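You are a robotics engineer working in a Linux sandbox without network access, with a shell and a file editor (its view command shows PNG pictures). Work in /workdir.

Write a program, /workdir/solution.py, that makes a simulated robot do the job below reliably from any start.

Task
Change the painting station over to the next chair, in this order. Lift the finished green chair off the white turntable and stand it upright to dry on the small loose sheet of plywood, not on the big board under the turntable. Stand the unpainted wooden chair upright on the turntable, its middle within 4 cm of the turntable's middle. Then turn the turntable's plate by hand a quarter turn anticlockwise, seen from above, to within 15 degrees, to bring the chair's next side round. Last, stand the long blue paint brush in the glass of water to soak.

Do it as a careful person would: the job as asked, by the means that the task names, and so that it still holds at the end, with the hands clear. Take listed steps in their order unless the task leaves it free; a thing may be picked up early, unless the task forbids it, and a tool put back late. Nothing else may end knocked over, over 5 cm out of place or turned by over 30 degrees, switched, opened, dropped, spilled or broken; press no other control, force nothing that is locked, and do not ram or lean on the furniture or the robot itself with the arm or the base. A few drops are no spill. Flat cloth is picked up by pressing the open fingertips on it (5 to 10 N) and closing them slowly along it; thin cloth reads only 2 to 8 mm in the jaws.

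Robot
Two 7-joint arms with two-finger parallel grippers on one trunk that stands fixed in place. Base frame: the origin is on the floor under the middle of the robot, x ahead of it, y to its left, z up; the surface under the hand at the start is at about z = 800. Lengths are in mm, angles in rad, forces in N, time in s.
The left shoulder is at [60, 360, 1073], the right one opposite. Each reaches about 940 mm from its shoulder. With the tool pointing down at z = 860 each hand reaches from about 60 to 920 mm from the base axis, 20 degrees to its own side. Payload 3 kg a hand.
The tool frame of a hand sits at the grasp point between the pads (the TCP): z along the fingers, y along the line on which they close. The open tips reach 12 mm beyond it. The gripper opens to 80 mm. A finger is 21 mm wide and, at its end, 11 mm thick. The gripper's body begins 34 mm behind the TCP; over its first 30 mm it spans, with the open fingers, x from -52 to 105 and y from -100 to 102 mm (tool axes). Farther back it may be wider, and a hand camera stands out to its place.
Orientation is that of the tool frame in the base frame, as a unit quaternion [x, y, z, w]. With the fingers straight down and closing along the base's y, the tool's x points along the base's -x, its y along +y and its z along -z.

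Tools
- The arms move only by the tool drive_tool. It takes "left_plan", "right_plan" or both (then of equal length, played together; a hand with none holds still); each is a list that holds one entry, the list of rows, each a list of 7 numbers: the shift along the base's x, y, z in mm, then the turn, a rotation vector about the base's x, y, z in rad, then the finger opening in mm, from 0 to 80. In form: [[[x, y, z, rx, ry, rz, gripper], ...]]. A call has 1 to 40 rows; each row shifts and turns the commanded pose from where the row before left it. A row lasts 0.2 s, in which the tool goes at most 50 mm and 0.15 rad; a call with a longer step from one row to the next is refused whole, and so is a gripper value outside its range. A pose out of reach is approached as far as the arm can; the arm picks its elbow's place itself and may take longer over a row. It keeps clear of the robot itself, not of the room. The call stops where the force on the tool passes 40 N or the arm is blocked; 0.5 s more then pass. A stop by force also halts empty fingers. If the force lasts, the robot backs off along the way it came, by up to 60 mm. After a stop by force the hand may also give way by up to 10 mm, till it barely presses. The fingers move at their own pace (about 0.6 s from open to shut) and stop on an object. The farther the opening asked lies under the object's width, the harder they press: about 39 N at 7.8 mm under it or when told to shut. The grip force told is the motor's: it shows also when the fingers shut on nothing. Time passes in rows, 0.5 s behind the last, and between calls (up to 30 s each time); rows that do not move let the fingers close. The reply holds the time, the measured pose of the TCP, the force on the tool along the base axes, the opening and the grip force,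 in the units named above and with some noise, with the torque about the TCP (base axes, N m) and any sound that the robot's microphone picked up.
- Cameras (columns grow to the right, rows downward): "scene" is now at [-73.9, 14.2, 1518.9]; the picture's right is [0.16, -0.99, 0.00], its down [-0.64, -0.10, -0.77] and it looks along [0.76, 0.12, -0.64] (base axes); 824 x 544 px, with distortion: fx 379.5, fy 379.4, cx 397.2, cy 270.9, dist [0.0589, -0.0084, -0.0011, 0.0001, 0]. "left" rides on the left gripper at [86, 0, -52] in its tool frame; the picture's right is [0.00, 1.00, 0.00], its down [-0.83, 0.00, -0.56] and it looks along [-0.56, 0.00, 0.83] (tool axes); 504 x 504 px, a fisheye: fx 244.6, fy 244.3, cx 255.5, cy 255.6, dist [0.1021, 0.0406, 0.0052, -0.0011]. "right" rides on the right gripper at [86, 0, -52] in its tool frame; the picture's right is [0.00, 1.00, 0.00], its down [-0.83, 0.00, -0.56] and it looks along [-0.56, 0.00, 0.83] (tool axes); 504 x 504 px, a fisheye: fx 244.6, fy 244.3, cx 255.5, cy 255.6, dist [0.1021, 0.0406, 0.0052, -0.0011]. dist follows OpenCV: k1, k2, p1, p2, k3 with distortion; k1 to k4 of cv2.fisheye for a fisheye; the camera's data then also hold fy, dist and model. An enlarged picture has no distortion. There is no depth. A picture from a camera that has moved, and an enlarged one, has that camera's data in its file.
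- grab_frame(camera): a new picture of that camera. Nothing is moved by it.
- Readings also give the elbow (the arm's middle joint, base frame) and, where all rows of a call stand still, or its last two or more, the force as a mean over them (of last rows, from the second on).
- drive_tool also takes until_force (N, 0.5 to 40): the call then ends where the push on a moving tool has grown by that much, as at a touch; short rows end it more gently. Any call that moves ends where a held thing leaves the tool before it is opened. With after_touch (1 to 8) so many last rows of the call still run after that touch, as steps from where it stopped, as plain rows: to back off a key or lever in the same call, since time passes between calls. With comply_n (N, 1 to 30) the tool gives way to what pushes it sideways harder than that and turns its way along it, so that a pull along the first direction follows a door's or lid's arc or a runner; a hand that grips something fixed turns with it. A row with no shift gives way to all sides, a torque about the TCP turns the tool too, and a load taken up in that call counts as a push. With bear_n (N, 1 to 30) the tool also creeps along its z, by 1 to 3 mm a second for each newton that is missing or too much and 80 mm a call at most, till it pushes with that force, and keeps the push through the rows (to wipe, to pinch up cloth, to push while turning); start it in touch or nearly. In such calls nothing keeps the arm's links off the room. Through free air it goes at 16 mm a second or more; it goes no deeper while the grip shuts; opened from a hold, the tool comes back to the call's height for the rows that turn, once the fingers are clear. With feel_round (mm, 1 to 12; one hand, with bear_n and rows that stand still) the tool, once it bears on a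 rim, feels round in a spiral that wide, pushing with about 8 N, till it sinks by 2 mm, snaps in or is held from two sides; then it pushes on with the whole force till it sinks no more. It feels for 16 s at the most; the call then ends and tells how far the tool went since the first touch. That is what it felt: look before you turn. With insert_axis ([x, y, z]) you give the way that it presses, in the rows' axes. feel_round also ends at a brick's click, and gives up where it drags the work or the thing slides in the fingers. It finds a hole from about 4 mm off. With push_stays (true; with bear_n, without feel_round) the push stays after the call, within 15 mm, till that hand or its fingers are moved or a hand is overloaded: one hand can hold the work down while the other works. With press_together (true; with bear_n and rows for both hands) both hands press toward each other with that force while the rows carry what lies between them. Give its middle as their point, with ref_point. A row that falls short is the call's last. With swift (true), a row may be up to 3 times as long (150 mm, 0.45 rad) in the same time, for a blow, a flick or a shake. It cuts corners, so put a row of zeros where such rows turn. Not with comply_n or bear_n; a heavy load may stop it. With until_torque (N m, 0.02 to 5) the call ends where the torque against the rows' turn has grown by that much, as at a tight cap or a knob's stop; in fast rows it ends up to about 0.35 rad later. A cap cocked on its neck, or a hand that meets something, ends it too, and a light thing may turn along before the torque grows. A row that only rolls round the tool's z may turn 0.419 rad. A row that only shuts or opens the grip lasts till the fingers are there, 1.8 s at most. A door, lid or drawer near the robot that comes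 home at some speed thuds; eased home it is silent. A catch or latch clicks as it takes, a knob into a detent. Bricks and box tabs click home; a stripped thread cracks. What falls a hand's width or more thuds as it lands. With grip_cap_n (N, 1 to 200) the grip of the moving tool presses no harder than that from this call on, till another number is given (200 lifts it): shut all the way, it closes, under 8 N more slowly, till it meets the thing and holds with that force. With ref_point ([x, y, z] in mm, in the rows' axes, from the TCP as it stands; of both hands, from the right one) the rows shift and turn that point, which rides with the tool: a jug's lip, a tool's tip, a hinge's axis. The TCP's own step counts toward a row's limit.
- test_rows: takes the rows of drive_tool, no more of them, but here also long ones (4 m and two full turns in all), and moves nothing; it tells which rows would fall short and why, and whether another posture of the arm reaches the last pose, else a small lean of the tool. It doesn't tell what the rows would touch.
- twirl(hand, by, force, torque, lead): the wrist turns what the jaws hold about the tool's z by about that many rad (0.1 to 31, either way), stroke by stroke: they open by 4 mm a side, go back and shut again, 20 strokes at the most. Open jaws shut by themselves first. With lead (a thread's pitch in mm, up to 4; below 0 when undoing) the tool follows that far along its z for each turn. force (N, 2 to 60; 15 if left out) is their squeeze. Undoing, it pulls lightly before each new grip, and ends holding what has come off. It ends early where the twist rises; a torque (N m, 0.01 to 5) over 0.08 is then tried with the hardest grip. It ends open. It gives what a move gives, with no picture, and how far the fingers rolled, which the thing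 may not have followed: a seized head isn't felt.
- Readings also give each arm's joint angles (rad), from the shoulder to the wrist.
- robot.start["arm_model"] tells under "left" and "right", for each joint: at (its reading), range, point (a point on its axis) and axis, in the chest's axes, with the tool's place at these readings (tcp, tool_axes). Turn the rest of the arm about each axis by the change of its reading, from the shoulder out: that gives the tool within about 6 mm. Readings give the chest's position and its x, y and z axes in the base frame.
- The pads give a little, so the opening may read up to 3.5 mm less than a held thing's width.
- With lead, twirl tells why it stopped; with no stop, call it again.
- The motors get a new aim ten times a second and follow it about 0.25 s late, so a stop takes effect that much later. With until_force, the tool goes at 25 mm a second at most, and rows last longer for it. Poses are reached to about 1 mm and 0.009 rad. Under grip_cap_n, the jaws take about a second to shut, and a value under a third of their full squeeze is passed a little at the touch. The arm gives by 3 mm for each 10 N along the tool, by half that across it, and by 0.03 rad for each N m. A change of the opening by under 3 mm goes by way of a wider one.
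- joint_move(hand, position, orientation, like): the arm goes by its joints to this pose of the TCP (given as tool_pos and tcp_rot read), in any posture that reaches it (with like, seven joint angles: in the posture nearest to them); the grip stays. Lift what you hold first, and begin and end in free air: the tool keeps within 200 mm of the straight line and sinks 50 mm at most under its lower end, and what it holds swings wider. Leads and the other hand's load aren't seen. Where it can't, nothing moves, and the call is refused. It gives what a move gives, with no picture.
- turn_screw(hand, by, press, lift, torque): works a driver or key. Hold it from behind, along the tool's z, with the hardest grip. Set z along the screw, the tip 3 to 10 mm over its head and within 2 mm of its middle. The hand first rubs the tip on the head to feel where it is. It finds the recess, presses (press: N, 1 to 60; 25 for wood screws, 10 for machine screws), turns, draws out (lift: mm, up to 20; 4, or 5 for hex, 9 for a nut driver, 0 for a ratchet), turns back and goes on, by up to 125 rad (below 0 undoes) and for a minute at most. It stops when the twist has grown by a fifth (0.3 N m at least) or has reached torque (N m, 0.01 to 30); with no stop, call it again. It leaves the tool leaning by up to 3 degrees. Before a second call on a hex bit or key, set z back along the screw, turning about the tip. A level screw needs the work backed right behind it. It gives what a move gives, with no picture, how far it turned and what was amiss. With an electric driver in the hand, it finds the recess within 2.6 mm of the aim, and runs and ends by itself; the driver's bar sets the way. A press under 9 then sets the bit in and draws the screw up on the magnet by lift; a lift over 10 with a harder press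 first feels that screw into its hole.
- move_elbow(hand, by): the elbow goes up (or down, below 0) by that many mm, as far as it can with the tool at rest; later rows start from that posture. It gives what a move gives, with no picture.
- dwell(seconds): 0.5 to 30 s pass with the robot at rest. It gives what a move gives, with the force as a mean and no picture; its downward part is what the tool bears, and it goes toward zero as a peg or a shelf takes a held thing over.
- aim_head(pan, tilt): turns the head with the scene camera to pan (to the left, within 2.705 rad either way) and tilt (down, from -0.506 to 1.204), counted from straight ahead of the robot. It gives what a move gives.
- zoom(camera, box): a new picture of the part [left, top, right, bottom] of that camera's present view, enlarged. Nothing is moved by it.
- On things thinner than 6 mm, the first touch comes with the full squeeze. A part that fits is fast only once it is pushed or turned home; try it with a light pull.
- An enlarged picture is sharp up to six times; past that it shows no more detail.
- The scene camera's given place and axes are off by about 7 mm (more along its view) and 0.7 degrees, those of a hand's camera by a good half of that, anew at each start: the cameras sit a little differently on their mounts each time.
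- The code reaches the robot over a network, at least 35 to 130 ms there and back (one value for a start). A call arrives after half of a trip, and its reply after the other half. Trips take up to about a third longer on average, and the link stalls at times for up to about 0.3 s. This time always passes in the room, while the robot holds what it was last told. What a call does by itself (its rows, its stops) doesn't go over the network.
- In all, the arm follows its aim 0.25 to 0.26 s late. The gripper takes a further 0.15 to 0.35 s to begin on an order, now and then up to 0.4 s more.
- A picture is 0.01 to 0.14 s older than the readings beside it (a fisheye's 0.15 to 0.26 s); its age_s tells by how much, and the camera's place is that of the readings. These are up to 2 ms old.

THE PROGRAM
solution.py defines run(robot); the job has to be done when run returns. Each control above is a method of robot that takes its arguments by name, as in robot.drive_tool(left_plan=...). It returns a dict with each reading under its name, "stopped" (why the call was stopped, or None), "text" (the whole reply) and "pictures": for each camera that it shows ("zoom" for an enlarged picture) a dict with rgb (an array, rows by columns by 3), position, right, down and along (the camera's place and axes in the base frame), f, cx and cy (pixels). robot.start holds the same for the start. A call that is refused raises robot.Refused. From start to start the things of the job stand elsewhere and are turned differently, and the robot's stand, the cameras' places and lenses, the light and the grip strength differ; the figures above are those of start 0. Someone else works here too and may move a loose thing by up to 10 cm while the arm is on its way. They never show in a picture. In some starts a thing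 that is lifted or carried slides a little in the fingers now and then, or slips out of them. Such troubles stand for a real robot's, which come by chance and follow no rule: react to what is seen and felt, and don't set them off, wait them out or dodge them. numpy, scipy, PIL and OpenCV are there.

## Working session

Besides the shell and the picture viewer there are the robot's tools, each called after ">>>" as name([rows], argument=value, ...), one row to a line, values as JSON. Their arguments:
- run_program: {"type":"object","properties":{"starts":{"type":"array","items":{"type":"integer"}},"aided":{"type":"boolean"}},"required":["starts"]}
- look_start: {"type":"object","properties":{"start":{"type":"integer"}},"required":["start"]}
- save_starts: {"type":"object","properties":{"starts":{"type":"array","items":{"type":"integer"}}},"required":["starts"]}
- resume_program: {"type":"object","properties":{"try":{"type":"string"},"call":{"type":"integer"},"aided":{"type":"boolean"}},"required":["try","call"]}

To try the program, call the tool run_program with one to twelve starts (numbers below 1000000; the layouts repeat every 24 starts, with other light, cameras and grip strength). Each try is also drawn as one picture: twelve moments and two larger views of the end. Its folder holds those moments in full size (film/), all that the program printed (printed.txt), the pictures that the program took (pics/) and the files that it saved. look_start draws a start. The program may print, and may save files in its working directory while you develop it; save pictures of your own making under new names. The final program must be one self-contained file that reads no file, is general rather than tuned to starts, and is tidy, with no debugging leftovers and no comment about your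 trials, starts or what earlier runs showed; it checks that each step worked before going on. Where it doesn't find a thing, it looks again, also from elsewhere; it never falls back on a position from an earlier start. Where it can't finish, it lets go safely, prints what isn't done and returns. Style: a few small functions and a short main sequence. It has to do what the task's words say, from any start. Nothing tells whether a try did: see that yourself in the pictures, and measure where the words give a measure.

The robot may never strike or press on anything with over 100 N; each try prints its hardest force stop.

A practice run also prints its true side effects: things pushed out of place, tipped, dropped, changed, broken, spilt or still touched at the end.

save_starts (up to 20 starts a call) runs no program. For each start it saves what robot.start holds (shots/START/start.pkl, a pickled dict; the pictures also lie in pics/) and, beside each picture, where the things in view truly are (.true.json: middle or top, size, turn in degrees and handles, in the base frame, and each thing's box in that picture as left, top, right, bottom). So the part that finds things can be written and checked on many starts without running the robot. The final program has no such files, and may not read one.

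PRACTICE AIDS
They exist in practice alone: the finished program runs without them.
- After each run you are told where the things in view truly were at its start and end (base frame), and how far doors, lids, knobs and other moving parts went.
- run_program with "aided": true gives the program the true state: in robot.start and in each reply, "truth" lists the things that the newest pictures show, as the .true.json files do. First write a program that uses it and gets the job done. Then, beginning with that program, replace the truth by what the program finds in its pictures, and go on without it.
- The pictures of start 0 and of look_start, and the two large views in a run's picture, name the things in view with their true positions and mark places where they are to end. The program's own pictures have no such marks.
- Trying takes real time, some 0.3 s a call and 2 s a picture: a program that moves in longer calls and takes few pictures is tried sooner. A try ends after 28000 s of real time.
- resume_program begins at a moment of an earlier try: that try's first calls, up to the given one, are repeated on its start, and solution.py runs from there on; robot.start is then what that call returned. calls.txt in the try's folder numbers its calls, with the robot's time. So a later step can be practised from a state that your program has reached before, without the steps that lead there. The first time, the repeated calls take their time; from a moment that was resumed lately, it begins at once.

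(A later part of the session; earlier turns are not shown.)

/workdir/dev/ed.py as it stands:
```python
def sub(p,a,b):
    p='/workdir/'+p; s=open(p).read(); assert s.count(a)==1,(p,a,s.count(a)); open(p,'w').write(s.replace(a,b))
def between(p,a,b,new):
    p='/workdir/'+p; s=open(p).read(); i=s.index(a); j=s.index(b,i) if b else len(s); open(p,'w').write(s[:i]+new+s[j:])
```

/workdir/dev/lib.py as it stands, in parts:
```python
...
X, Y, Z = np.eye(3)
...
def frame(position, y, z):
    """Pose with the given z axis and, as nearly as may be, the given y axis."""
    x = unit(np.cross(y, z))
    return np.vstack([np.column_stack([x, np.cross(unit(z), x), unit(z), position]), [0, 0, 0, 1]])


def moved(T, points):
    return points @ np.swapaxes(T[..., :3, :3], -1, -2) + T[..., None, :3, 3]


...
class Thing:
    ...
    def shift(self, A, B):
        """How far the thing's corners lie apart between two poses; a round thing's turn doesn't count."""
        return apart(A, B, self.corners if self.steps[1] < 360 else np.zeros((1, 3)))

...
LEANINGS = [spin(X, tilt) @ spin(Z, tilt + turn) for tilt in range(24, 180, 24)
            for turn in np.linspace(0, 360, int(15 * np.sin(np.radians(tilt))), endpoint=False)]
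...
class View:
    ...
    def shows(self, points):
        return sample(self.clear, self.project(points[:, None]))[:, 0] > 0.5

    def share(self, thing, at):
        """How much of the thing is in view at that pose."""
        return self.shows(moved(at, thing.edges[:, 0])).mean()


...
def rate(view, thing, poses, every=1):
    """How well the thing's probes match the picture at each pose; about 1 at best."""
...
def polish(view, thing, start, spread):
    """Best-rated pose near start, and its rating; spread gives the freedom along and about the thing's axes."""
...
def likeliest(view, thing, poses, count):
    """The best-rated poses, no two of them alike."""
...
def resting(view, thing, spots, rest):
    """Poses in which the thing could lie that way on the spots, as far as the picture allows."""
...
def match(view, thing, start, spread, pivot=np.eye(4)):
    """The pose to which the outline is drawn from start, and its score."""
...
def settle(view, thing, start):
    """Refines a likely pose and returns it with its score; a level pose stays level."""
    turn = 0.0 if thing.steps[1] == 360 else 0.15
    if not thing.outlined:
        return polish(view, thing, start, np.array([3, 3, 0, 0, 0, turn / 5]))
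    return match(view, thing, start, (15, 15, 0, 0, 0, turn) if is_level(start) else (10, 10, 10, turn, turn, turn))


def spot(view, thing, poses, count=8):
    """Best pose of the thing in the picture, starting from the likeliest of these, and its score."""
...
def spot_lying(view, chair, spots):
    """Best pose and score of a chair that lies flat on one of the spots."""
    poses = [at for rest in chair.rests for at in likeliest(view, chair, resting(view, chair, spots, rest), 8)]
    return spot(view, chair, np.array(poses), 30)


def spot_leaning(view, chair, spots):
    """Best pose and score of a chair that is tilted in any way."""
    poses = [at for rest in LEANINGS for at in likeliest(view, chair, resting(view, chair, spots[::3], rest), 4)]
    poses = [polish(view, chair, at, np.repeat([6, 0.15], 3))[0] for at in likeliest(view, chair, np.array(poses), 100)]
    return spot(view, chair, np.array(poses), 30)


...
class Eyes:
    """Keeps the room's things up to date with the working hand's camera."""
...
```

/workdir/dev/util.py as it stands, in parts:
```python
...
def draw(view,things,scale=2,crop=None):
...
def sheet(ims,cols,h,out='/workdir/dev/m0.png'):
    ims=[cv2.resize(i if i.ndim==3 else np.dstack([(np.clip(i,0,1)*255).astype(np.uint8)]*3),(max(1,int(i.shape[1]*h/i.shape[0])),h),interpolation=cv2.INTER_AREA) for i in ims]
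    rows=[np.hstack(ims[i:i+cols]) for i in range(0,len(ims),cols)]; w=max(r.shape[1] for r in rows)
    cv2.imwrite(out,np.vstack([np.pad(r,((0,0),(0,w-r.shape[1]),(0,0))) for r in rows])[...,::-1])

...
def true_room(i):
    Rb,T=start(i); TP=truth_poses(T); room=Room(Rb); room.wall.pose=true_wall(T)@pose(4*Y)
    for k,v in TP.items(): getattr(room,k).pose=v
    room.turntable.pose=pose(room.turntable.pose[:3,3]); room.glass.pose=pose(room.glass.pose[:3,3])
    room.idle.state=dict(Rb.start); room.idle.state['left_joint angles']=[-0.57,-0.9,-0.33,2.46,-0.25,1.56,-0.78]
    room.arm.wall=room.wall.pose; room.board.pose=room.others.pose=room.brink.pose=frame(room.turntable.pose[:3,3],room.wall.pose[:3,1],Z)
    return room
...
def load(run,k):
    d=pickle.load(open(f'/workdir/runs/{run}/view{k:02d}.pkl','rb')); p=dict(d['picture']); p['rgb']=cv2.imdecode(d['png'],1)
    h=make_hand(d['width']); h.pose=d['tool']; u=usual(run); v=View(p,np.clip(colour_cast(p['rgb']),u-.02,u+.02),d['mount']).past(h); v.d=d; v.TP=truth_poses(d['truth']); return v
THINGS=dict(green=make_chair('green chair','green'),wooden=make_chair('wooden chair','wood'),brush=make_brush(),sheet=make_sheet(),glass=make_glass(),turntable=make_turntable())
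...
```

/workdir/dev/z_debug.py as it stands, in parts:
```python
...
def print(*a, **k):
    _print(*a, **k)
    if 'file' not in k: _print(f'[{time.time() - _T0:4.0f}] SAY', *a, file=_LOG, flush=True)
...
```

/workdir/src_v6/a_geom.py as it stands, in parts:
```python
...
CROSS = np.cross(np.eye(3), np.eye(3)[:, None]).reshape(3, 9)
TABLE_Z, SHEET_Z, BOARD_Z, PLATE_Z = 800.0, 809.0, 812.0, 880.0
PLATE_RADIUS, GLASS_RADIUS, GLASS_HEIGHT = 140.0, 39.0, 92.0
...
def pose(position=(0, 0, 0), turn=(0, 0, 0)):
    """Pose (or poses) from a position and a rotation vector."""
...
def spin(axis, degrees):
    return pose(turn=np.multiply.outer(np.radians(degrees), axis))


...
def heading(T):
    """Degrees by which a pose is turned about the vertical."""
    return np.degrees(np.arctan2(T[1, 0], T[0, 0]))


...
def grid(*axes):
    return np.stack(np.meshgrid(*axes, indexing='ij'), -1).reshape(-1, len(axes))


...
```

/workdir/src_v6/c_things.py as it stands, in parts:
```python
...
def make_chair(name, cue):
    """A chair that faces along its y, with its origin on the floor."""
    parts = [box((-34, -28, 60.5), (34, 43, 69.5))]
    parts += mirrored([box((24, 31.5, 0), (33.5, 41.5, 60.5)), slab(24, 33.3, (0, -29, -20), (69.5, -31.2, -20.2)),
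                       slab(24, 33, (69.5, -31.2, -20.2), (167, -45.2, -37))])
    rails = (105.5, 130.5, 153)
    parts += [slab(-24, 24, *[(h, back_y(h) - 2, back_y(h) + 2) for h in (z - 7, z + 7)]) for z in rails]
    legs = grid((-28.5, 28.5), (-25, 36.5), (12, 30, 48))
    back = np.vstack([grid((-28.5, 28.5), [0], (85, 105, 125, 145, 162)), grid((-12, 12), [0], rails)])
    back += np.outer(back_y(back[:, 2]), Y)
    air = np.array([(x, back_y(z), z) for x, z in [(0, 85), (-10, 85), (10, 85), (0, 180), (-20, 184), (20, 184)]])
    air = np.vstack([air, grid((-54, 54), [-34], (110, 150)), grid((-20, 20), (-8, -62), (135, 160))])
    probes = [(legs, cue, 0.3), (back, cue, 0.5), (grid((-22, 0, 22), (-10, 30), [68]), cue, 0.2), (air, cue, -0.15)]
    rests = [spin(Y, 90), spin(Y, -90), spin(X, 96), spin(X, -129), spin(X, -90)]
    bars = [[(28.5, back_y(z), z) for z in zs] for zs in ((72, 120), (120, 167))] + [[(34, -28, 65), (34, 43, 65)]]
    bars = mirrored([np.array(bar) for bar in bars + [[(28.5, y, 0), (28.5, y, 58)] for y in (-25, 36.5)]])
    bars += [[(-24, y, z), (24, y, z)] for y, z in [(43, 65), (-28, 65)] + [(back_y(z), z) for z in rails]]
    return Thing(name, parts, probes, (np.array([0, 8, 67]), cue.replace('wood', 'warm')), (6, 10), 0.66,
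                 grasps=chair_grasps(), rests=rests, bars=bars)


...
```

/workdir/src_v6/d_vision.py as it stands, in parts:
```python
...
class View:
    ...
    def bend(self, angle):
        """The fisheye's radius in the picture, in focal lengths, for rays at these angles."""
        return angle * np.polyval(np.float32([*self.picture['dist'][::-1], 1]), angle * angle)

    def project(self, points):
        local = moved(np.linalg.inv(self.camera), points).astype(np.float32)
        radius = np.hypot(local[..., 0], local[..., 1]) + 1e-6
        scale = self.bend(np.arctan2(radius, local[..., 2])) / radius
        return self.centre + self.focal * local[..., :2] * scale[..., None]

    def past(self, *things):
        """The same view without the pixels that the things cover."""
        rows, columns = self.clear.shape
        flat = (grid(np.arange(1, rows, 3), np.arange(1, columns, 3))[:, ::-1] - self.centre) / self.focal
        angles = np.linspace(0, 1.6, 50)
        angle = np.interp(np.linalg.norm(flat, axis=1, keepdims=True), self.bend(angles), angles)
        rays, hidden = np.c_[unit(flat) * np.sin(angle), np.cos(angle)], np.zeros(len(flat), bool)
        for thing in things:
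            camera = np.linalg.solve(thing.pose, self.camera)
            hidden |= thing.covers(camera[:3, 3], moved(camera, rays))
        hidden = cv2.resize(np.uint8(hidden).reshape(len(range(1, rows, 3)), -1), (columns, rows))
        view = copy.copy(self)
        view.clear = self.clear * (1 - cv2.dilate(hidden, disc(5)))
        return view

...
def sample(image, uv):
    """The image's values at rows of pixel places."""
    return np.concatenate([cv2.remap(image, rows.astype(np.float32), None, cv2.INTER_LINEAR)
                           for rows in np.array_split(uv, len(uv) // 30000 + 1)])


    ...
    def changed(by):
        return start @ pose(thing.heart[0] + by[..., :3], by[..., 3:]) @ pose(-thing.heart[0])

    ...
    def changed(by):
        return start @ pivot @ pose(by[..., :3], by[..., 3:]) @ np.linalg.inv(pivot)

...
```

```bash
cd /workdir; python3 - <<'E'
import sys; sys.path.insert(0,'dev')
from ed import *
sub('src/a_geom.py','TABLE_Z, SHEET_Z, BOARD_Z, PLATE_Z = 800.0, 809.0, 812.0, 880.0','TABLE_Z, SHEET_Z, BOARD_Z, PLATE_Z = 800.0, 809.0, 809.0, 880.0')
E
sh dev/mk.sh; cat > dev/t64.py <<'E'
from util import *
import gc
ch=THINGS['wooden']; out={}; ims=[]
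for rd in sorted(glob.glob('/workdir/runs/034_*')):
    run=rd.split('/')[-1]; groups={}
    for k in range(len(glob.glob(rd+'/view*.pkl'))):
        d=pickle.load(open(f'{rd}/view{k:02d}.pkl','rb')); t=d['truth'].get('small wooden chair')
        if t and d['width']>70 and t['centre'][2]<900 and abs(t['centre'][2]-885)>0.5: groups.setdefault((tuple(np.round(np.array(t['centre'])/4)),),[]).append((k,t))
    for g in groups.values():
        t=g[-1][1]; c=np.array(t['centre']); vs=[load(run,k) for k,_ in g]
        if len(vs)<2: continue
        if t['tilt']<3: at=pose(c-85*Z)@spin(Z,t['yaw'])
        else:
            a,b=grid(np.arange(0,360,3),np.arange(0,360,3)).T
            P=pose(c)@spin(Z,a)@spin(X,t['tilt'])@spin(Z,b)@pose(-85*Z)
            s=sum(rate(v,ch,P) for v in vs); cand=[]
            order=np.argsort(-s); P=P[order]
            while len(cand)<12: cand.append(P[0]); P=P[ch.shift(P,P[0])>12]
            sc=[np.mean([match(v,ch,p,(2,2,2,.02,.02,.02),pose(85*Z))[1] for v in vs]) for p in cand]; at=cand[int(np.argmax(sc))]
        r=[settle(v,ch,at) for v in vs]
        print(run,c,t['tilt'],t['yaw'],round(heading(at)),' '.join(f'{k}:{s:.2f}/{ch.shift(p,at):.0f}' for (k,_),(p,s) in zip(g,r)),flush=True)
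        for k,_ in g: out[run,k]=at
        i=int(np.argmax([s for _,s in r])); ims.append(draw(vs[i],[(ch,at)],3,40))
    gc.collect()
pickle.dump(out,open('/workdir/dev/truep.pkl','wb')); sheet(ims,5,300)
E
cd dev; OMP_NUM_THREADS=1 python3 t64.py
```

```text
034_start101 [ 751. -240.  894.] 0 -179.0 -179 9:0.53/3 10:0.53/5 11:0.69/3 12:0.62/3
034_start101 [ 744. -128.  846.] 85 -178.0 177 15:0.72/6 16:0.72/8 17:0.74/10 18:0.72/7 19:0.68/10 20:0.74/10 21:0.70/7
034_start103 [ 770. -456.  834.] 89 139.0 144 5:0.85/6 6:0.80/6 7:0.64/6 8:0.84/6 9:0.81/9 10:0.79/13 11:0.88/6
034_start104 [ 655. -200.  894.] 0 -68.0 -68 6:0.73/2 7:0.73/2 8:0.75/5 9:0.65/2
034_start104 [ 623. -365.  842.] 84 -17.0 -17 13:0.84/5 14:0.81/6 15:0.87/4 16:0.90/6 17:0.85/5 18:0.84/6 19:0.89/7
034_start107 [ 616. -357.  837.] 85 13.0 12 6:0.77/9 7:0.74/5 8:0.77/6 9:0.80/6 10:0.76/6 11:0.83/8 12:0.75/6
034_start108 [ 781. -167.  844.] 92 -159.0 -129 7:0.76/7 8:0.74/4 9:0.76/6 10:0.74/7 11:0.75/5 12:0.65/7 13:0.70/6
034_start112 [ 806. -305.  857.] 87 -130.0 -129 6:0.84/3 7:0.86/3 8:0.77/4 9:0.73/6 10:0.82/3 11:0.79/6 12:0.73/4
034_start113 [642. -53. 841.] 88 -149.0 -150 6:0.79/3 7:0.73/2 8:0.77/4 9:0.81/4 10:0.78/6 11:0.78/3 12:0.72/5
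034_start114 [ 490. -228.  837.] 85 -107.0 -108 8:0.00/0 9:0.90/4 10:0.88/6 11:0.77/8 12:0.90/6 13:0.92/7 14:0.82/6
034_start115 [ 784. -294.  894.] 0 173.0 173 6:0.74/3 7:0.83/4 8:0.64/3 9:0.82/3
034_start115 [ 883. -119.  894.] 0 96.0 96 13:0.61/5 14:0.75/6 15:0.53/6 16:0.56/5 17:0.61/5
034_start115 [ 902. -114.  894.] 0 91.0 91 19:0.53/5 20:0.72/6 21:0.72/7
034_start116 [ 907. -207.  879.] 61 76.0 76 6:0.74/8 7:0.76/8 8:0.69/5 9:0.77/5 10:0.77/6 11:0.74/5 12:0.77/6
034_start117 [ 641. -260.  842.] 84 -15.0 -17 6:0.83/4 7:0.83/3 8:0.76/5 9:0.79/4 10:0.89/2 11:0.84/3 12:0.85/4
034_start118 [ 852. -178.  846.] 85 126.0 123 6:0.78/5 7:0.78/5 8:0.57/8 9:0.57/12 10:0.53/12 11:0.65/13 12:0.67/9
```

View /workdir/dev/m0.png

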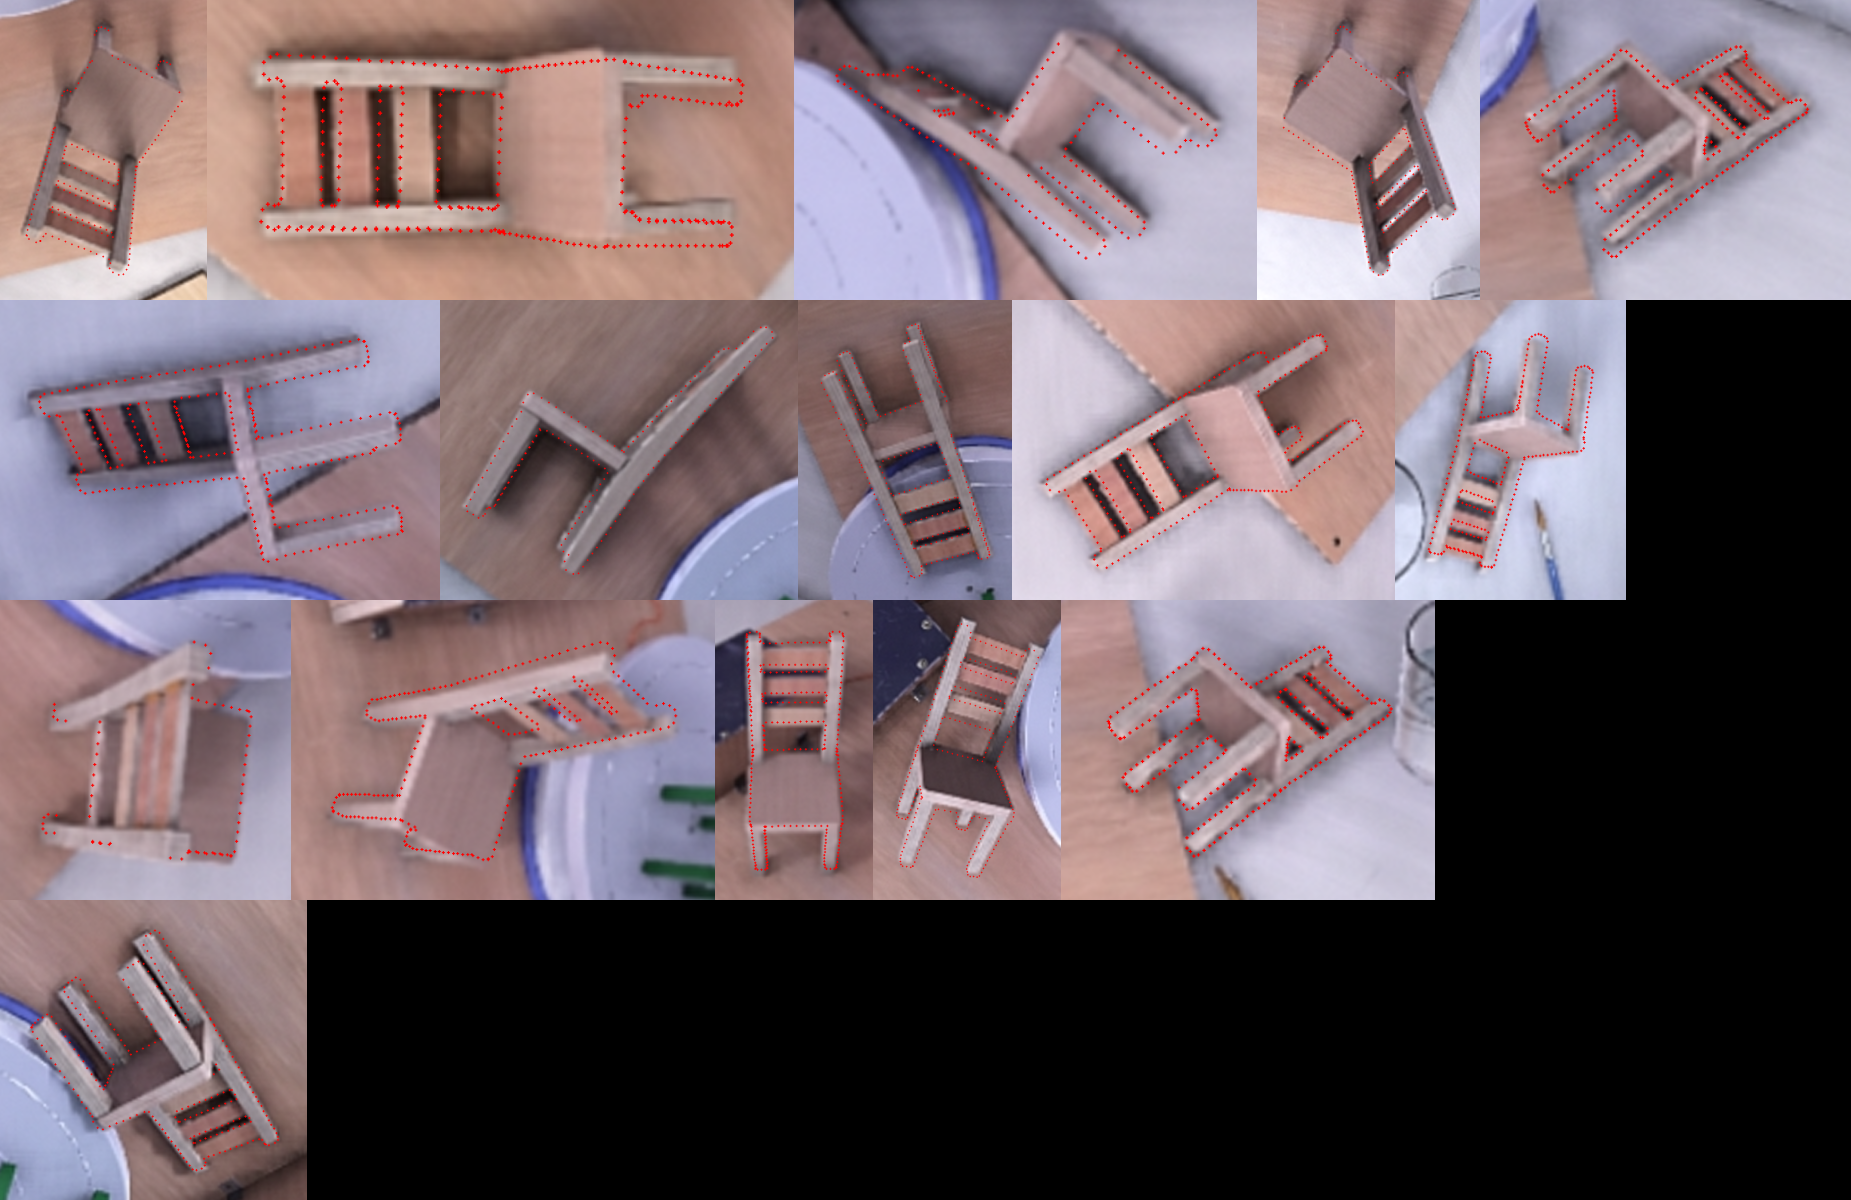

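```bash
cd /workdir/dev; cat > t65.py <<'E'
from util import *
import lib, gc
TP=pickle.load(open('truep.pkl','rb')); part=int(sys.argv[1]); out={}
items=[(r,k,TP[r,k]) for r,k in TP]
extra=[('033_start103',k,(996,-144,844)) for k in range(0,32,2)]+[('031_start103',k,(769,-132,843)) for k in range(26,39)]+[('012_start113',k,None) for k in range(30,40)]
rec=[]; old=lib.settle
def spy(v,t,s):
    r=old(v,t,s); rec.append(r); return r
lib.settle=spy
def room_of(v):
    room=true_room(0)
    for t in room.things+[room.wall]:
        if v.d['poses'].get(t.name) is not None: t.pose=v.d['poses'][t.name]
    room.board.pose=room.others.pose=room.brink.pose=frame(room.turntable.pose[:3,3],room.wall.pose[:3,1],Z); return room
for run,k,truth in (items+extra)[part::2]:
    v=load(run,k); room=room_of(v); e=Eyes(room); ch=room.wooden; t0=time.time()
    if run<'034_': rad=np.inf if run<'032' or k>4 else 280
    else: ch.pose=pose(moved(truth,85*Z[None])[0]+(40,-30,0)); rad=280
    spots=e.spots(ch,rad); spots=spots[v.shows(spots+40*Z)]; c=[]
    for name,f in (('up',lambda:spot(v,ch,resting(v,ch,spots,np.eye(4)))),('lie',lambda:spot_lying(v,ch,spots)),('lean',lambda:spot_leaning(v,ch,spots))):
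        rec.clear(); f(); c+=[(name,a,s) for a,s in rec]
    out[run,k]=(truth,c); b=max(c,key=lambda x:x[2],default=None)
    if b: print(run,k,f'{time.time()-t0:.0f}s',b[0],f'{b[2]:.2f}',f'{ch.shift(b[1],truth):.0f}' if run>'034_' else moved(b[1],85*Z[None])[0].round(),flush=True)
    pickle.dump(out,open(f'cand{part}.pkl','wb')); gc.collect()
E
export OMP_NUM_THREADS=1; nohup python3 t65.py 0 > c0.txt 2>&1 & 
export OMP_NUM_THREADS=1; nohup python3 t65.py 1 > c1.txt 2>&1 &
sleep 560; cat c0.txt c1.txt | wc -l; tail -3 c0.txt
```

```text
12
034_start101 15 92s lean 0.74 7
034_start101 17 96s lean 0.68 99
034_start101 19 106s lean 0.69 11
```

```bash
cd /workdir/dev; cat c0.txt c1.txt; pkill -f t65.py; cat > t66.py <<'E'
from util import *
import cProfile,pstats
TP=pickle.load(open('truep.pkl','rb')); run,k='034_start101',17; truth=TP[run,k]
v=load(run,k); room=true_room(0)
for t in room.things+[room.wall]: t.pose=v.d['poses'][t.name]
room.board.pose=room.others.pose=room.brink.pose=frame(room.turntable.pose[:3,3],room.wall.pose[:3,1],Z)
e=Eyes(room); ch=room.wooden; ch.pose=pose(moved(truth,85*Z[None])[0]+(40,-30,0))
spots=e.spots(ch,280); spots=spots[v.shows(spots+40*Z)]; print(len(spots),len(LEANINGS))
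def go():
    for name,f in (('up',lambda:spot(v,ch,resting(v,ch,spots,np.eye(4)))),('lie',lambda:spot_lying(v,ch,spots)),('lean',lambda:spot_leaning(v,ch,spots))):
        t0=time.time(); a,s=f(); print(name,time.time()-t0,s,ch.shift(a,truth))
cProfile.run('go()','/tmp/p'); pstats.Stats('/tmp/p').sort_stats('cumtime').print_stats(22)
E
OMP_NUM_THREADS=1 python3 t66.py | cut -c1-150
```

```text
034_start101 9 76s lie 0.61 219
034_start101 11 104s up 0.69 3
034_start101 15 92s lean 0.74 7
034_start101 17 96s lean 0.68 99
034_start101 19 106s lean 0.69 11
034_start101 10 100s lean 0.57 261
034_start101 12 88s up 0.64 5
034_start101 16 98s lean 0.73 9
034_start101 18 79s lean 0.61 77
034_start101 20 98s lie 0.66 20
034_start103 5 45s lean 0.86 6
034_start103 7 39s lie 0.64 6
8215 68
up 3.2529830932617188 0.5684933 171.43409845796364
lie 12.309991836547852 0.6080995 88.38749490970649
lean 72.3287000656128 0.67877585 98.8186445047642
Tue Dec 22 03:12:02 2026    /tmp/p

         1767692 function calls (1765650 primitive calls) in 87.892 seconds

   Ordered by: cumulative time
   List reduced from 151 to 22 due to restriction <22>

   ncalls  tottime  percall  cumtime  percall filename:lineno(function)
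        1    0.000    0.000   87.892   87.892 {built-in method builtins.exec}
        1    0.000    0.000   87.892   87.892 <string>:1(<module>)
        1    0.000    0.000   87.892   87.892 /workdir/dev/t66.py:9(go)
       77    0.332    0.004   77.133    1.002 /workdir/dev/lib.py:615(likeliest)
 2991/951    6.860    0.002   74.669    0.079 /workdir/dev/lib.py:584(rate)
        1    0.005    0.005   72.329   72.329 /workdir/dev/lib.py:739(spot_leaning)
    12406   15.759    0.001   36.234    0.003 /workdir/dev/lib.py:549(project)
    25704   32.168    0.001   32.358    0.001 /workdir/dev/lib.py:52(moved)
        1    0.000    0.000   12.310   12.310 /workdir/dev/lib.py:733(spot_lying)
    20232    0.840    0.000   11.874    0.001 /workdir/dev/lib.py:578(sample)
    20232    9.161    0.000    9.161    0.000 {remap}
    57910    7.771    0.000    7.771    0.000 {method 'reduce' of 'numpy.ufunc' objects}
        3    0.001    0.000    7.371    2.457 /workdir/dev/lib.py:724(spot)
      483    0.002    0.000    6.351    0.013 /workdir/dev/lib.py:312(shift)
      483    0.682    0.001    6.349    0.013 /workdir/dev/lib.py:56(apart)
       89    0.001    0.000    5.064    0.057 /workdir/dev/lib.py:716(settle)
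       89    0.006    0.000    5.063    0.057 /workdir/dev/lib.py:699(match)
      100    0.075    0.001    4.927    0.049 /workdir/dev/lib.py:602(polish)
       89    0.208    0.002    4.453    0.050 /workdir/dev/lib.py:639(fit)
      623    0.117    0.000    3.924    0.006 /workdir/dev/lib.py:628(silhouette)
    12406    1.025    0.000    3.343    0.000 /workdir/dev/lib.py:545(bend)
        1    0.000    0.000    3.253    3.253 /workdir/dev/t66.py:10(<lambda>)
```

```bash
cd /workdir; grep -n "project(" src/*.py | cut -c1-170; python3 - <<'E'
import numpy as np,time,cv2
cv2.setNumThreads(1)
N,P=5000,30
x,y,z=np.random.rand(3,N,P).astype(np.float32)
def t(n,f):
    t0=time.time()
    for _ in range(50): f()
    print(n,round((time.time()-t0)/50/N/P*1e9,2),'ns')
t('hypot',lambda:np.hypot(x,y)); t('sqrt',lambda:np.sqrt(x*x+y*y)); t('atan2',lambda:np.arctan2(x,z)); t('poly',lambda:np.polyval(np.float32([1,2,3,4,5]),x))
t('stack',lambda:np.stack([x,y],-1)); t('merge',lambda:cv2.merge([x,y]))
A=np.random.rand(3,N,4).astype(np.float32); B=np.random.rand(4,P).astype(np.float32); t('gemm',lambda:A@B)
im=np.random.rand(504,504).astype(np.float32); uv=np.stack([x,y],-1)*500; t('remap',lambda:cv2.remap(im,uv,None,cv2.INTER_LINEAR)); t('remapN',lambda:cv2.remap(im,uv,None,cv2.INTER_NEAREST))
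t('mean',lambda:x.mean(1)); o=np.ones(P,np.float32); t('dot',lambda:x@o)
E
```

```text
src/d_vision.py:75:    def project(self, points):
src/d_vision.py:97:        return sample(self.clear, self.project(points[:, None]))[:, 0] > 0.5
src/d_vision.py:116:        uv = view.project(moved(poses, points[::every]))
src/d_vision.py:120:        a, b = np.moveaxis(view.project(moved(poses, thing.bars.reshape(-1, 3))).reshape(len(poses), -1, 2, 2), 2, 0)
src/d_vision.py:179:        uv = view.project(moved(at, points))
src/d_vision.py:180:        outward = view.project(moved(at, outside)) - uv
src/d_vision.py:189:        J = ((view.project(moved(changed(step + nudges), points)) - uv) * normal).sum(2).T / nudges.diagonal()
src/e_find.py:10:        centres = centres[(sample(view.maps[cue], view.project(centres[:, None]))[:, 0] > 0.15) | ~view.shows(centres)]
src/e_find.py:21:    uv = view.project(moved(at, points))
src/e_find.py:22:    outward = view.project(moved(at, outside)) - uv
hypot 17.05 ns
sqrt 2.3 ns
atan2 2.21 ns
poly 6.16 ns
stack 2.22 ns
merge 1.8 ns
gemm 2.49 ns
remap 26.57 ns
remapN 8.51 ns
mean 2.02 ns
dot 0.47 ns
```

```bash
cd /workdir; python3 - <<'E'
import sys; sys.path.insert(0,'dev')
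from ed import *
between('src/d_vision.py','    def project(self, points):','    def past(','''    def project(self, points, poses=np.eye(4)):
        """Pixel places of the points, at a pose or at each of a row of poses."""
        rows = np.moveaxis(np.float32(np.linalg.inv(self.camera) @ poses)[..., :3, :], -2, 0)
        x, y, z = rows @ np.float32([*points.T, np.ones(len(points))])
        radius = np.sqrt(x * x + y * y) + 1e-6
        scale = self.bend(np.arctan2(radius, z)) / radius
        return np.stack([c + f * scale * along for c, f, along in zip(self.centre, self.focal, (x, y))], -1)

''')
sub('src/d_vision.py','return sample(self.clear, self.project(points[:, None]))[:, 0] > 0.5','return sample(self.clear, self.project(points)[:, None])[:, 0] > 0.5')
sub('src/d_vision.py','uv = view.project(moved(poses, points[::every]))','uv = view.project(points[::every], poses)')
sub('src/d_vision.py','view.project(moved(poses, thing.bars.reshape(-1, 3)))','view.project(thing.bars.reshape(-1, 3), poses)')
sub('src/d_vision.py','uv = view.project(moved(at, points))','uv = view.project(points, at)')
sub('src/d_vision.py','view.project(moved(at, outside))','view.project(outside, at)')
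sub('src/d_vision.py','view.project(moved(changed(step + nudges), points))','view.project(points, changed(step + nudges))')
sub('src/e_find.py','view.project(centres[:, None])','view.project(centres)[:, None]')
sub('src/e_find.py','uv = view.project(moved(at, points))','uv = view.project(points, at)')
sub('src/e_find.py','view.project(moved(at, outside))','view.project(outside, at)')
E
sh dev/mk.sh; cd dev; OMP_NUM_THREADS=1 python3 t66.py | cut -c1-130 | grep -v "^$" | head -24
```

```text
8215 68
up 2.354965925216675 0.5684933 171.43460804526606
lie 8.703852415084839 0.6082732 88.39495833914981
lean 48.338841915130615 0.67879707 98.81677311933555
Tue Dec 22 03:14:05 2026    /tmp/p
         2057656 function calls (2055614 primitive calls) in 59.398 seconds
   Ordered by: cumulative time
   List reduced from 152 to 22 due to restriction <22>
   ncalls  tottime  percall  cumtime  percall filename:lineno(function)
        1    0.000    0.000   59.398   59.398 {built-in method builtins.exec}
        1    0.000    0.000   59.398   59.398 <string>:1(<module>)
        1    0.000    0.000   59.398   59.398 /workdir/dev/t66.py:9(go)
        1    0.009    0.009   48.339   48.339 /workdir/dev/lib.py:741(spot_leaning)
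       77    0.430    0.006   47.838    0.621 /workdir/dev/lib.py:617(likeliest)
 2991/951    7.990    0.003   43.081    0.045 /workdir/dev/lib.py:586(rate)
    12406    9.391    0.001   16.074    0.001 /workdir/dev/lib.py:549(project)
    20232    0.930    0.000   14.102    0.001 /workdir/dev/lib.py:580(sample)
    20232   11.196    0.001   11.196    0.001 {remap}
    57910    8.981    0.000    8.981    0.000 {method 'reduce' of 'numpy.ufunc' objects}
        1    0.000    0.000    8.704    8.704 /workdir/dev/lib.py:735(spot_lying)
        3    0.001    0.000    8.499    2.833 /workdir/dev/lib.py:726(spot)
       89    0.001    0.000    7.308    0.082 /workdir/dev/lib.py:718(settle)
       89    0.009    0.000    7.307    0.082 /workdir/dev/lib.py:701(match)
      483    0.002    0.000    7.130    0.015 /workdir/dev/lib.py:312(shift)
```

```bash
cd /workdir/dev; cat > t67.py <<'E'
from util import *
TP=pickle.load(open('truep.pkl','rb')); ims=[]
for run,k in [('034_start101',17),('034_start101',18),('034_start101',9),('034_start101',10)]:
    truth=TP[run,k]; v=load(run,k); ch=THINGS['wooden']
    at,s=settle(v,ch,truth); p,r=polish(v,ch,truth,np.repeat([3,.04],3))
    c=pickle.load(open('cand0.pkl','rb')); c.update(pickle.load(open('cand1.pkl','rb'))); b=max(c[run,k][1],key=lambda x:x[2])
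    print(k,'true',s,rate(v,ch,at[None]),'pol',r,ch.shift(p,at),'best',b[0],b[2],rate(v,ch,b[1][None]),'max rate',max(rate(v,ch,x[1][None])[0] for x in c[run,k][1]))
    im=draw(v,[(ch,b[1])],2); ims.append(im)
    g=v.maps['grain']; h=(np.degrees(np.arctan2(g[...,1],g[...,0]))/2)%180; ims.append(cv2.cvtColor(np.uint8(np.dstack([h,np.full(h.shape,255),255*np.linalg.norm(g,axis=2)])),cv2.COLOR_HSV2RGB))
sheet(ims,4,480)
E
OMP_NUM_THREADS=1 python3 t67.py
```

```text
17 true 0.74287015 [1.88] pol 1.9825693 23.604484034454696 best lean 0.67877585 [1.81] max rate 2.0562406
18 true 0.71260804 [1.81] pol 1.8320338 6.144096060071191 best lean 0.60699654 [1.81] max rate 1.8380829
9 true 0.5338561 [1.63] pol 1.7166281 15.98284394763859 best lie 0.6065499 [1.2] max rate 1.8645761
10 true 0.51853704 [1.59] pol 1.7191856 9.26860266859047 best lean 0.5743003 [1.7] max rate 1.8467395
```

View /workdir/dev/m0.png

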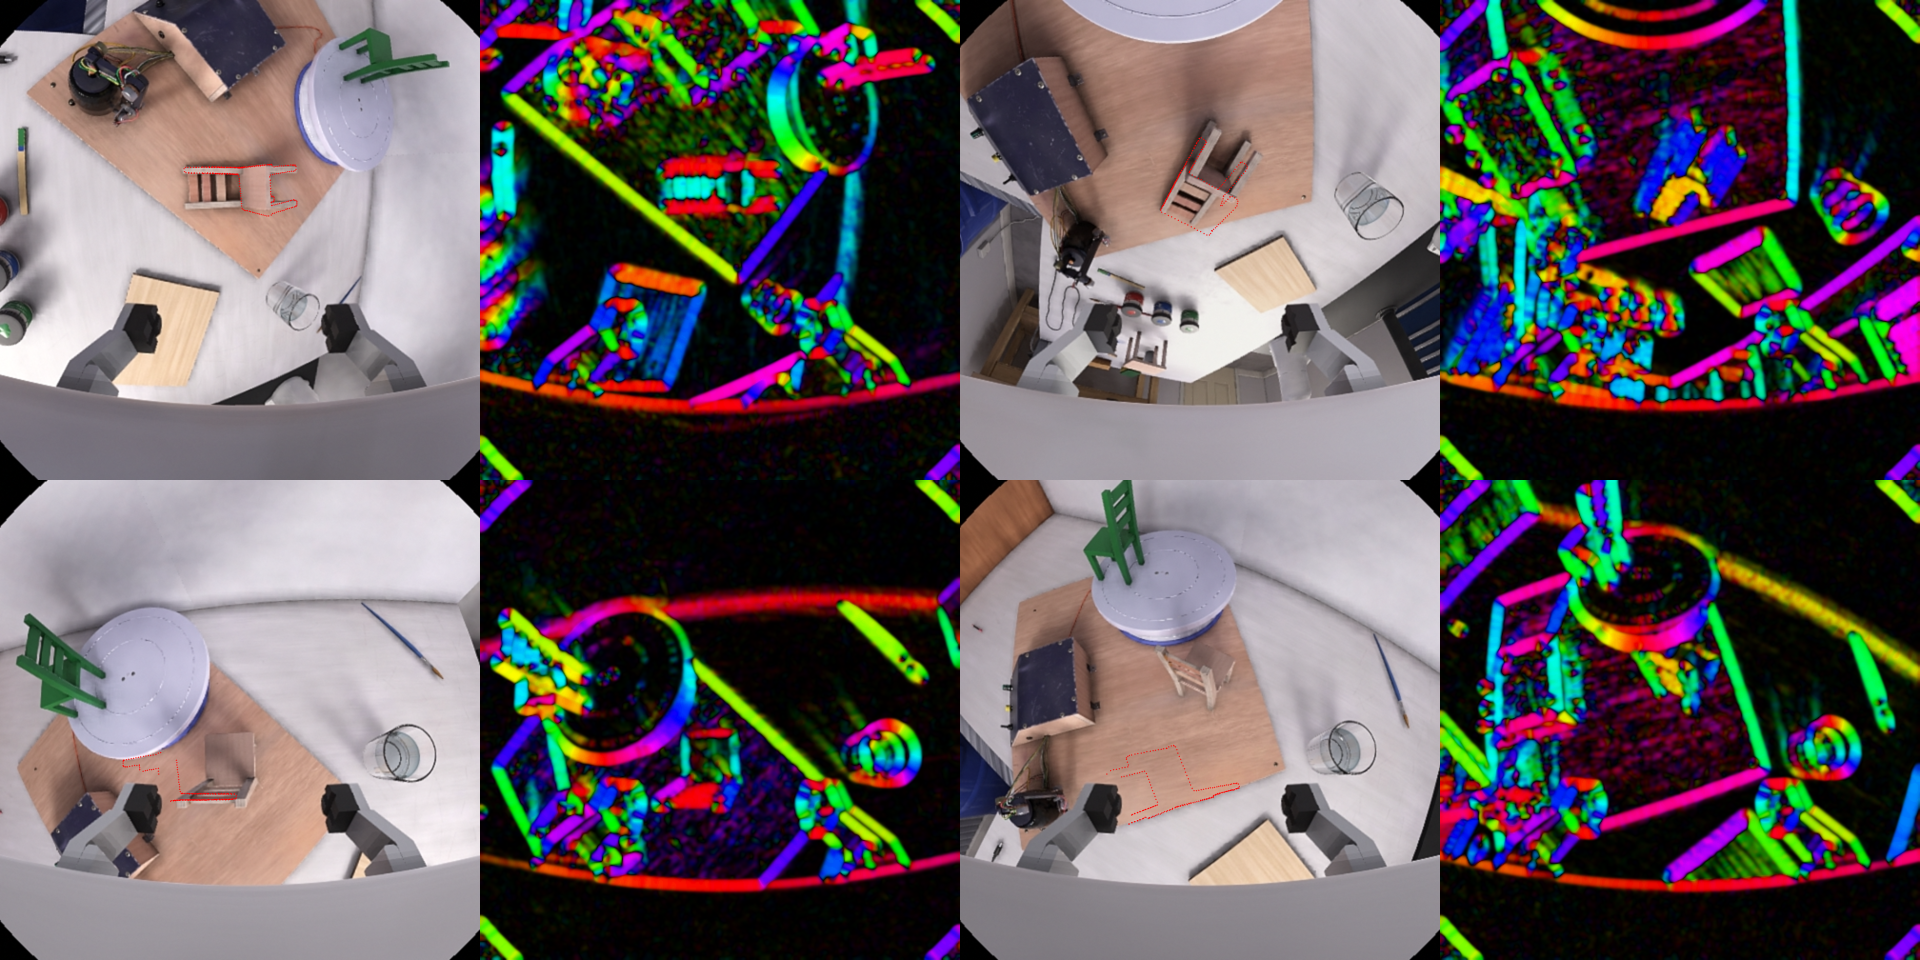

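```bash
cd /workdir/dev; cat > t68.py <<'E'
from util import *
import gc
TP=pickle.load(open('truep.pkl','rb')); ch=THINGS['wooden']; rows=[]
for (run,k),truth in TP.items():
    v=load(run,k)
    if v.share(ch,truth)<0.7: continue
    c=moved(truth,np.array([[0,8,67.]])); sp=grid(np.arange(-280,280,6),np.arange(-280,280,6),[0])+c; sp=sp[v.shows(sp)]
    r=[]
    w=sample(v.maps['warm'],v.project(sp)[:,None])[:,0]>0.15
    for s in (6,10):
        m=cv2.GaussianBlur(v.maps['edge']*v.maps['wood'],(0,0),s)
        a=sample(m,v.project(c)[:,None])[0,0]; al=sample(m,v.project(sp)[:,None])[:,0]
        r+=[a]+[((al>t)&w).sum()/w.sum() for t in (.1,.2,.3)]
    rows.append(r+[w.sum()]); gc.collect()
rows=np.array(rows); print(np.percentile(rows,[0,3,10,50,90],axis=0)); print(len(ch.edges))
E
OMP_NUM_THREADS=1 python3 t68.py
```

```text
[[   0.      0.28    0.23    0.18    0.      0.3     0.2     0.11  691.  ]
 [   0.      0.33    0.27    0.22    0.04    0.36    0.23    0.14 1112.5 ]
 [   0.07    0.43    0.33    0.26    0.15    0.47    0.31    0.17 1546.2 ]
 [   0.6     0.63    0.55    0.46    0.61    0.71    0.57    0.41 2633.  ]
 [   0.9     0.77    0.69    0.59    0.88    0.86    0.73    0.54 3490.2 ]]
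868
```

```bash
cd /workdir/dev; cat > t65.py <<'E'
from util import *
import lib, gc
TP=pickle.load(open('truep.pkl','rb')); part=int(sys.argv[1]); out={}
items=[(r,k,TP[r,k]) for r,k in TP]
extra=[('033_start103',k,(996,-144,844)) for k in range(1,32,2)]+[('031_start103',k,(769,-132,843)) for k in range(26,39)]+[('012_start113',k,None) for k in range(30,40)]
def room_of(v):
    room=true_room(0)
    for t in room.things+[room.wall]:
        if v.d['poses'].get(t.name) is not None: t.pose=v.d['poses'][t.name]
    room.board.pose=room.others.pose=room.brink.pose=frame(room.turntable.pose[:3,3],room.wall.pose[:3,1],Z); return room
for run,k,truth in (items+extra)[part::2]:
    v=load(run,k); room=room_of(v); e=Eyes(room); ch=room.wooden; t0=time.time()
    if run<'034_': rad=np.inf
    else:
        if v.share(ch,truth)<0.6: continue
        ch.pose=pose(moved(truth,85*Z[None])[0]+(40,-30,0)); rad=280
    spots=e.spots(ch,rad); spots=spots[v.shows(spots+40*Z)]; c=[]
    for i,rest in enumerate([np.eye(4)]+ch.rests):
        for j,p in enumerate(likeliest(v,ch,resting(v,ch,spots,rest),12)): c.append((('rest',i,j),p,*settle(v,ch,p)))
    if not c: continue
    top=sorted(c,key=lambda x:-x[3])[:4]; cs=np.array([moved(x[2],np.array([[0,8,67.]]))[0] for x in top])
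    near=spots[cdist(spots[:,:2],cs[:,:2]).min(1)<50]
    poses=[at for rest in LEANINGS for at in likeliest(v,ch,resting(v,ch,near[::3],rest),4)]
    poses=[polish(v,ch,at,np.repeat([6,.15],3))[0] for at in likeliest(v,ch,np.array(poses),60)]
    for j,p in enumerate(likeliest(v,ch,np.array(poses),30)): c.append((('lean',0,j),p,*settle(v,ch,p)))
    b=max(c,key=lambda x:x[3])
    print(run,k,f'{time.time()-t0:.0f}s',b[0],f'{b[3]:.2f}',f'{ch.shift(b[2],truth):.0f} first',[x[0] for x in c if ch.shift(x[2],truth)<15][:3]) if run>'034_' else print(run,k,b[0],b[3],moved(b[2],85*Z[None])[0].round()); sys.stdout.flush()
    if run>'034_': c.append((('true',0,0),truth,*settle(v,ch,truth)))
    out[run,k]=(truth,c)
    pickle.dump(out,open(f'cand{part}.pkl','wb')); gc.collect()
E
export OMP_NUM_THREADS=1; nohup python3 t65.py 0 > c0.txt 2>&1 & 
export OMP_NUM_THREADS=1; nohup python3 t65.py 1 > c1.txt 2>&1 &
sleep 575; cat c0.txt c1.txt | wc -l
```

```text
41
```

```bash
sleep 570; cd /workdir/dev; cat c0.txt c1.txt | wc -l
```

```text
85
```

```bash
cd /workdir/dev; while pgrep -f t65.py >/dev/null; do sleep 5; [ $SECONDS -gt 560 ] && break; done; cat c0.txt c1.txt | sort -k1,1 -k2,2n | sed -E "s/034_start//; s/[(),']//g; s/first //; s/rest /r/g; s/lean 0/L/g" | grep -v "^0" | awk '{printf "%s | ", $0} NR%3==0{print ""}'
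```

```text
101 9 28s r1 5 0.56 213 [r0 0] | 101 10 32s L 25 0.59 297 [r0 0] | 101 11 27s r0 1 0.69 3 [r0 1 L 17] | 
101 12 28s L 11 0.67 7 [r0 0 r0 9 L 11] | 101 15 31s L 0 0.72 7 [L 0] | 101 16 30s L 2 0.71 9 [L 2] | 
101 17 30s L 16 0.65 20 [] | 101 18 30s r5 2 0.60 350 [] | 101 19 30s L 0 0.67 7 [L 0] | 
101 20 31s L 28 0.73 9 [L 28] | 101 21 32s L 19 0.59 207 [] | 103 5 25s r2 4 0.83 7 [r2 0 r2 4 L 1] | 
103 6 22s r2 0 0.80 5 [r2 0 r2 5] | 103 7 19s r2 6 0.64 6 [r2 0 r2 6 L 3] | 103 8 19s r2 0 0.85 8 [r2 0 r2 1 L 3] | 
103 9 23s L 0 0.84 28 [r2 4 L 10] | 103 10 19s r2 7 0.84 6 [r2 7] | 103 11 22s r2 2 0.67 8 [r2 0 r2 2] | 
104 6 28s r0 0 0.74 3 [r0 0] | 104 7 28s L 5 0.63 10 [r0 0 r0 5 L 5] | 104 8 21s L 0 0.75 8 [r0 0 r0 7 L 0] | 
104 9 32s L 0 0.75 3 [r0 0 L 0] | 104 13 23s L 0 0.81 6 [L 0] | 104 14 27s L 0 0.74 6 [L 0] | 
104 15 21s L 0 0.87 5 [L 0] | 104 16 27s L 14 0.86 14 [L 14] | 104 17 21s L 1 0.84 8 [L 1] | 
104 18 26s L 5 0.83 7 [L 0 L 5] | 104 19 26s L 4 0.84 10 [L 4] | 107 6 26s L 1 0.70 13 [L 1] | 
107 7 25s r3 2 0.56 351 [] | 107 8 21s L 15 0.78 13 [L 15] | 107 9 28s L 0 0.69 16 [] | 
107 10 25s r3 0 0.60 26 [] | 107 11 28s L 0 0.82 9 [L 0] | 107 12 27s r3 0 0.70 28 [L 1] | 
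108 7 26s r1 0 0.76 7 [r1 0 r1 11] | 108 8 26s r1 0 0.67 3 [r1 0 L 11] | 108 9 24s r1 0 0.77 6 [r1 0 r1 7 L 10] | 
108 10 29s r1 0 0.71 8 [r1 0] | 108 11 24s r1 0 0.75 5 [r1 0 r1 11] | 108 12 29s r1 0 0.59 11 [r1 0 r1 4 L 0] | 
108 13 32s r1 0 0.72 7 [r1 0] | 112 6 26s L 0 0.83 3 [r5 0 r5 7 L 0] | 112 7 26s L 2 0.86 4 [r5 0 r5 5 L 0] | 
112 8 29s r5 0 0.76 4 [r5 0 L 6 L 9] | 112 9 31s L 0 0.76 9 [r5 0 L 0] | 112 10 25s r5 0 0.82 4 [r5 0 L 0 L 1] | 
112 11 25s L 19 0.80 5 [r5 0 L 0 L 19] | 112 12 29s L 2 0.74 6 [r5 0 L 0 L 2] | 113 6 32s L 0 0.67 3 [L 0] | 
113 7 32s r3 3 0.72 350 [r3 0 L 0] | 113 8 28s L 0 0.72 3 [L 0] | 113 9 27s L 0 0.81 4 [r3 0 L 0 L 1] | 
113 10 33s L 0 0.79 8 [r3 0 L 0 L 1] | 113 11 28s L 0 0.78 3 [r3 1 L 0] | 113 12 26s L 0 0.72 5 [r3 0 L 0] | 
114 9 24s L 0 0.90 4 [L 0 L 1] | 114 10 24s L 0 0.88 7 [L 0 L 2 L 5] | 114 11 16s L 1 0.85 6 [L 1] | 
114 12 23s L 0 0.90 9 [L 0] | 114 13 18s L 4 0.90 10 [L 0 L 4] | 114 14 17s L 0 0.88 7 [L 0 L 1] | 
115 6 22s r0 0 0.73 3 [r0 0] | 115 7 25s r0 0 0.82 4 [r0 0] | 115 8 29s r0 2 0.64 3 [r0 2] | 
115 9 30s r0 0 0.83 4 [r0 0 L 22] | 115 13 29s L 27 0.67 268 [r0 0 L 2] | 115 14 27s r0 0 0.75 6 [r0 0 r0 6 L 0] | 
115 15 27s r5 5 0.60 341 [r0 0 r0 6 r0 10] | 115 16 26s r0 3 0.63 293 [r0 0 r0 5] | 115 17 21s r0 5 0.62 226 [r0 1] | 
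115 19 24s L 2 0.68 338 [r0 0 L 18] | 115 20 23s r0 0 0.71 6 [r0 0 r0 5 L 4] | 115 21 29s L 0 0.76 15 [r0 0] | 
116 6 22s L 1 0.74 9 [L 0 L 1 L 4] | 116 7 22s L 7 0.75 9 [L 0 L 5 L 7] | 116 8 19s L 2 0.68 5 [L 0 L 2] | 
116 9 22s L 1 0.77 6 [L 1 L 2] | 116 10 21s L 0 0.70 9 [L 0 L 2] | 116 11 26s L 0 0.70 9 [L 0 L 2] | 
116 12 27s L 12 0.65 32 [] | 117 7 26s L 0 0.83 3 [L 0] | 117 8 17s L 0 0.77 11 [L 0] | 
117 10 25s L 6 0.87 14 [L 6] | 
```

```bash
cd /workdir; python3 - <<'E'
import sys; sys.path.insert(0,'dev')
from ed import *
sub('src/c_things.py','spin(X, 96)','spin(X, 84.5)')
E
cd dev; while pgrep -f t65.py >/dev/null; do sleep 5; [ $SECONDS -gt 570 ] && break; done; cat c0.txt c1.txt | wc -l
```

```text
91
```

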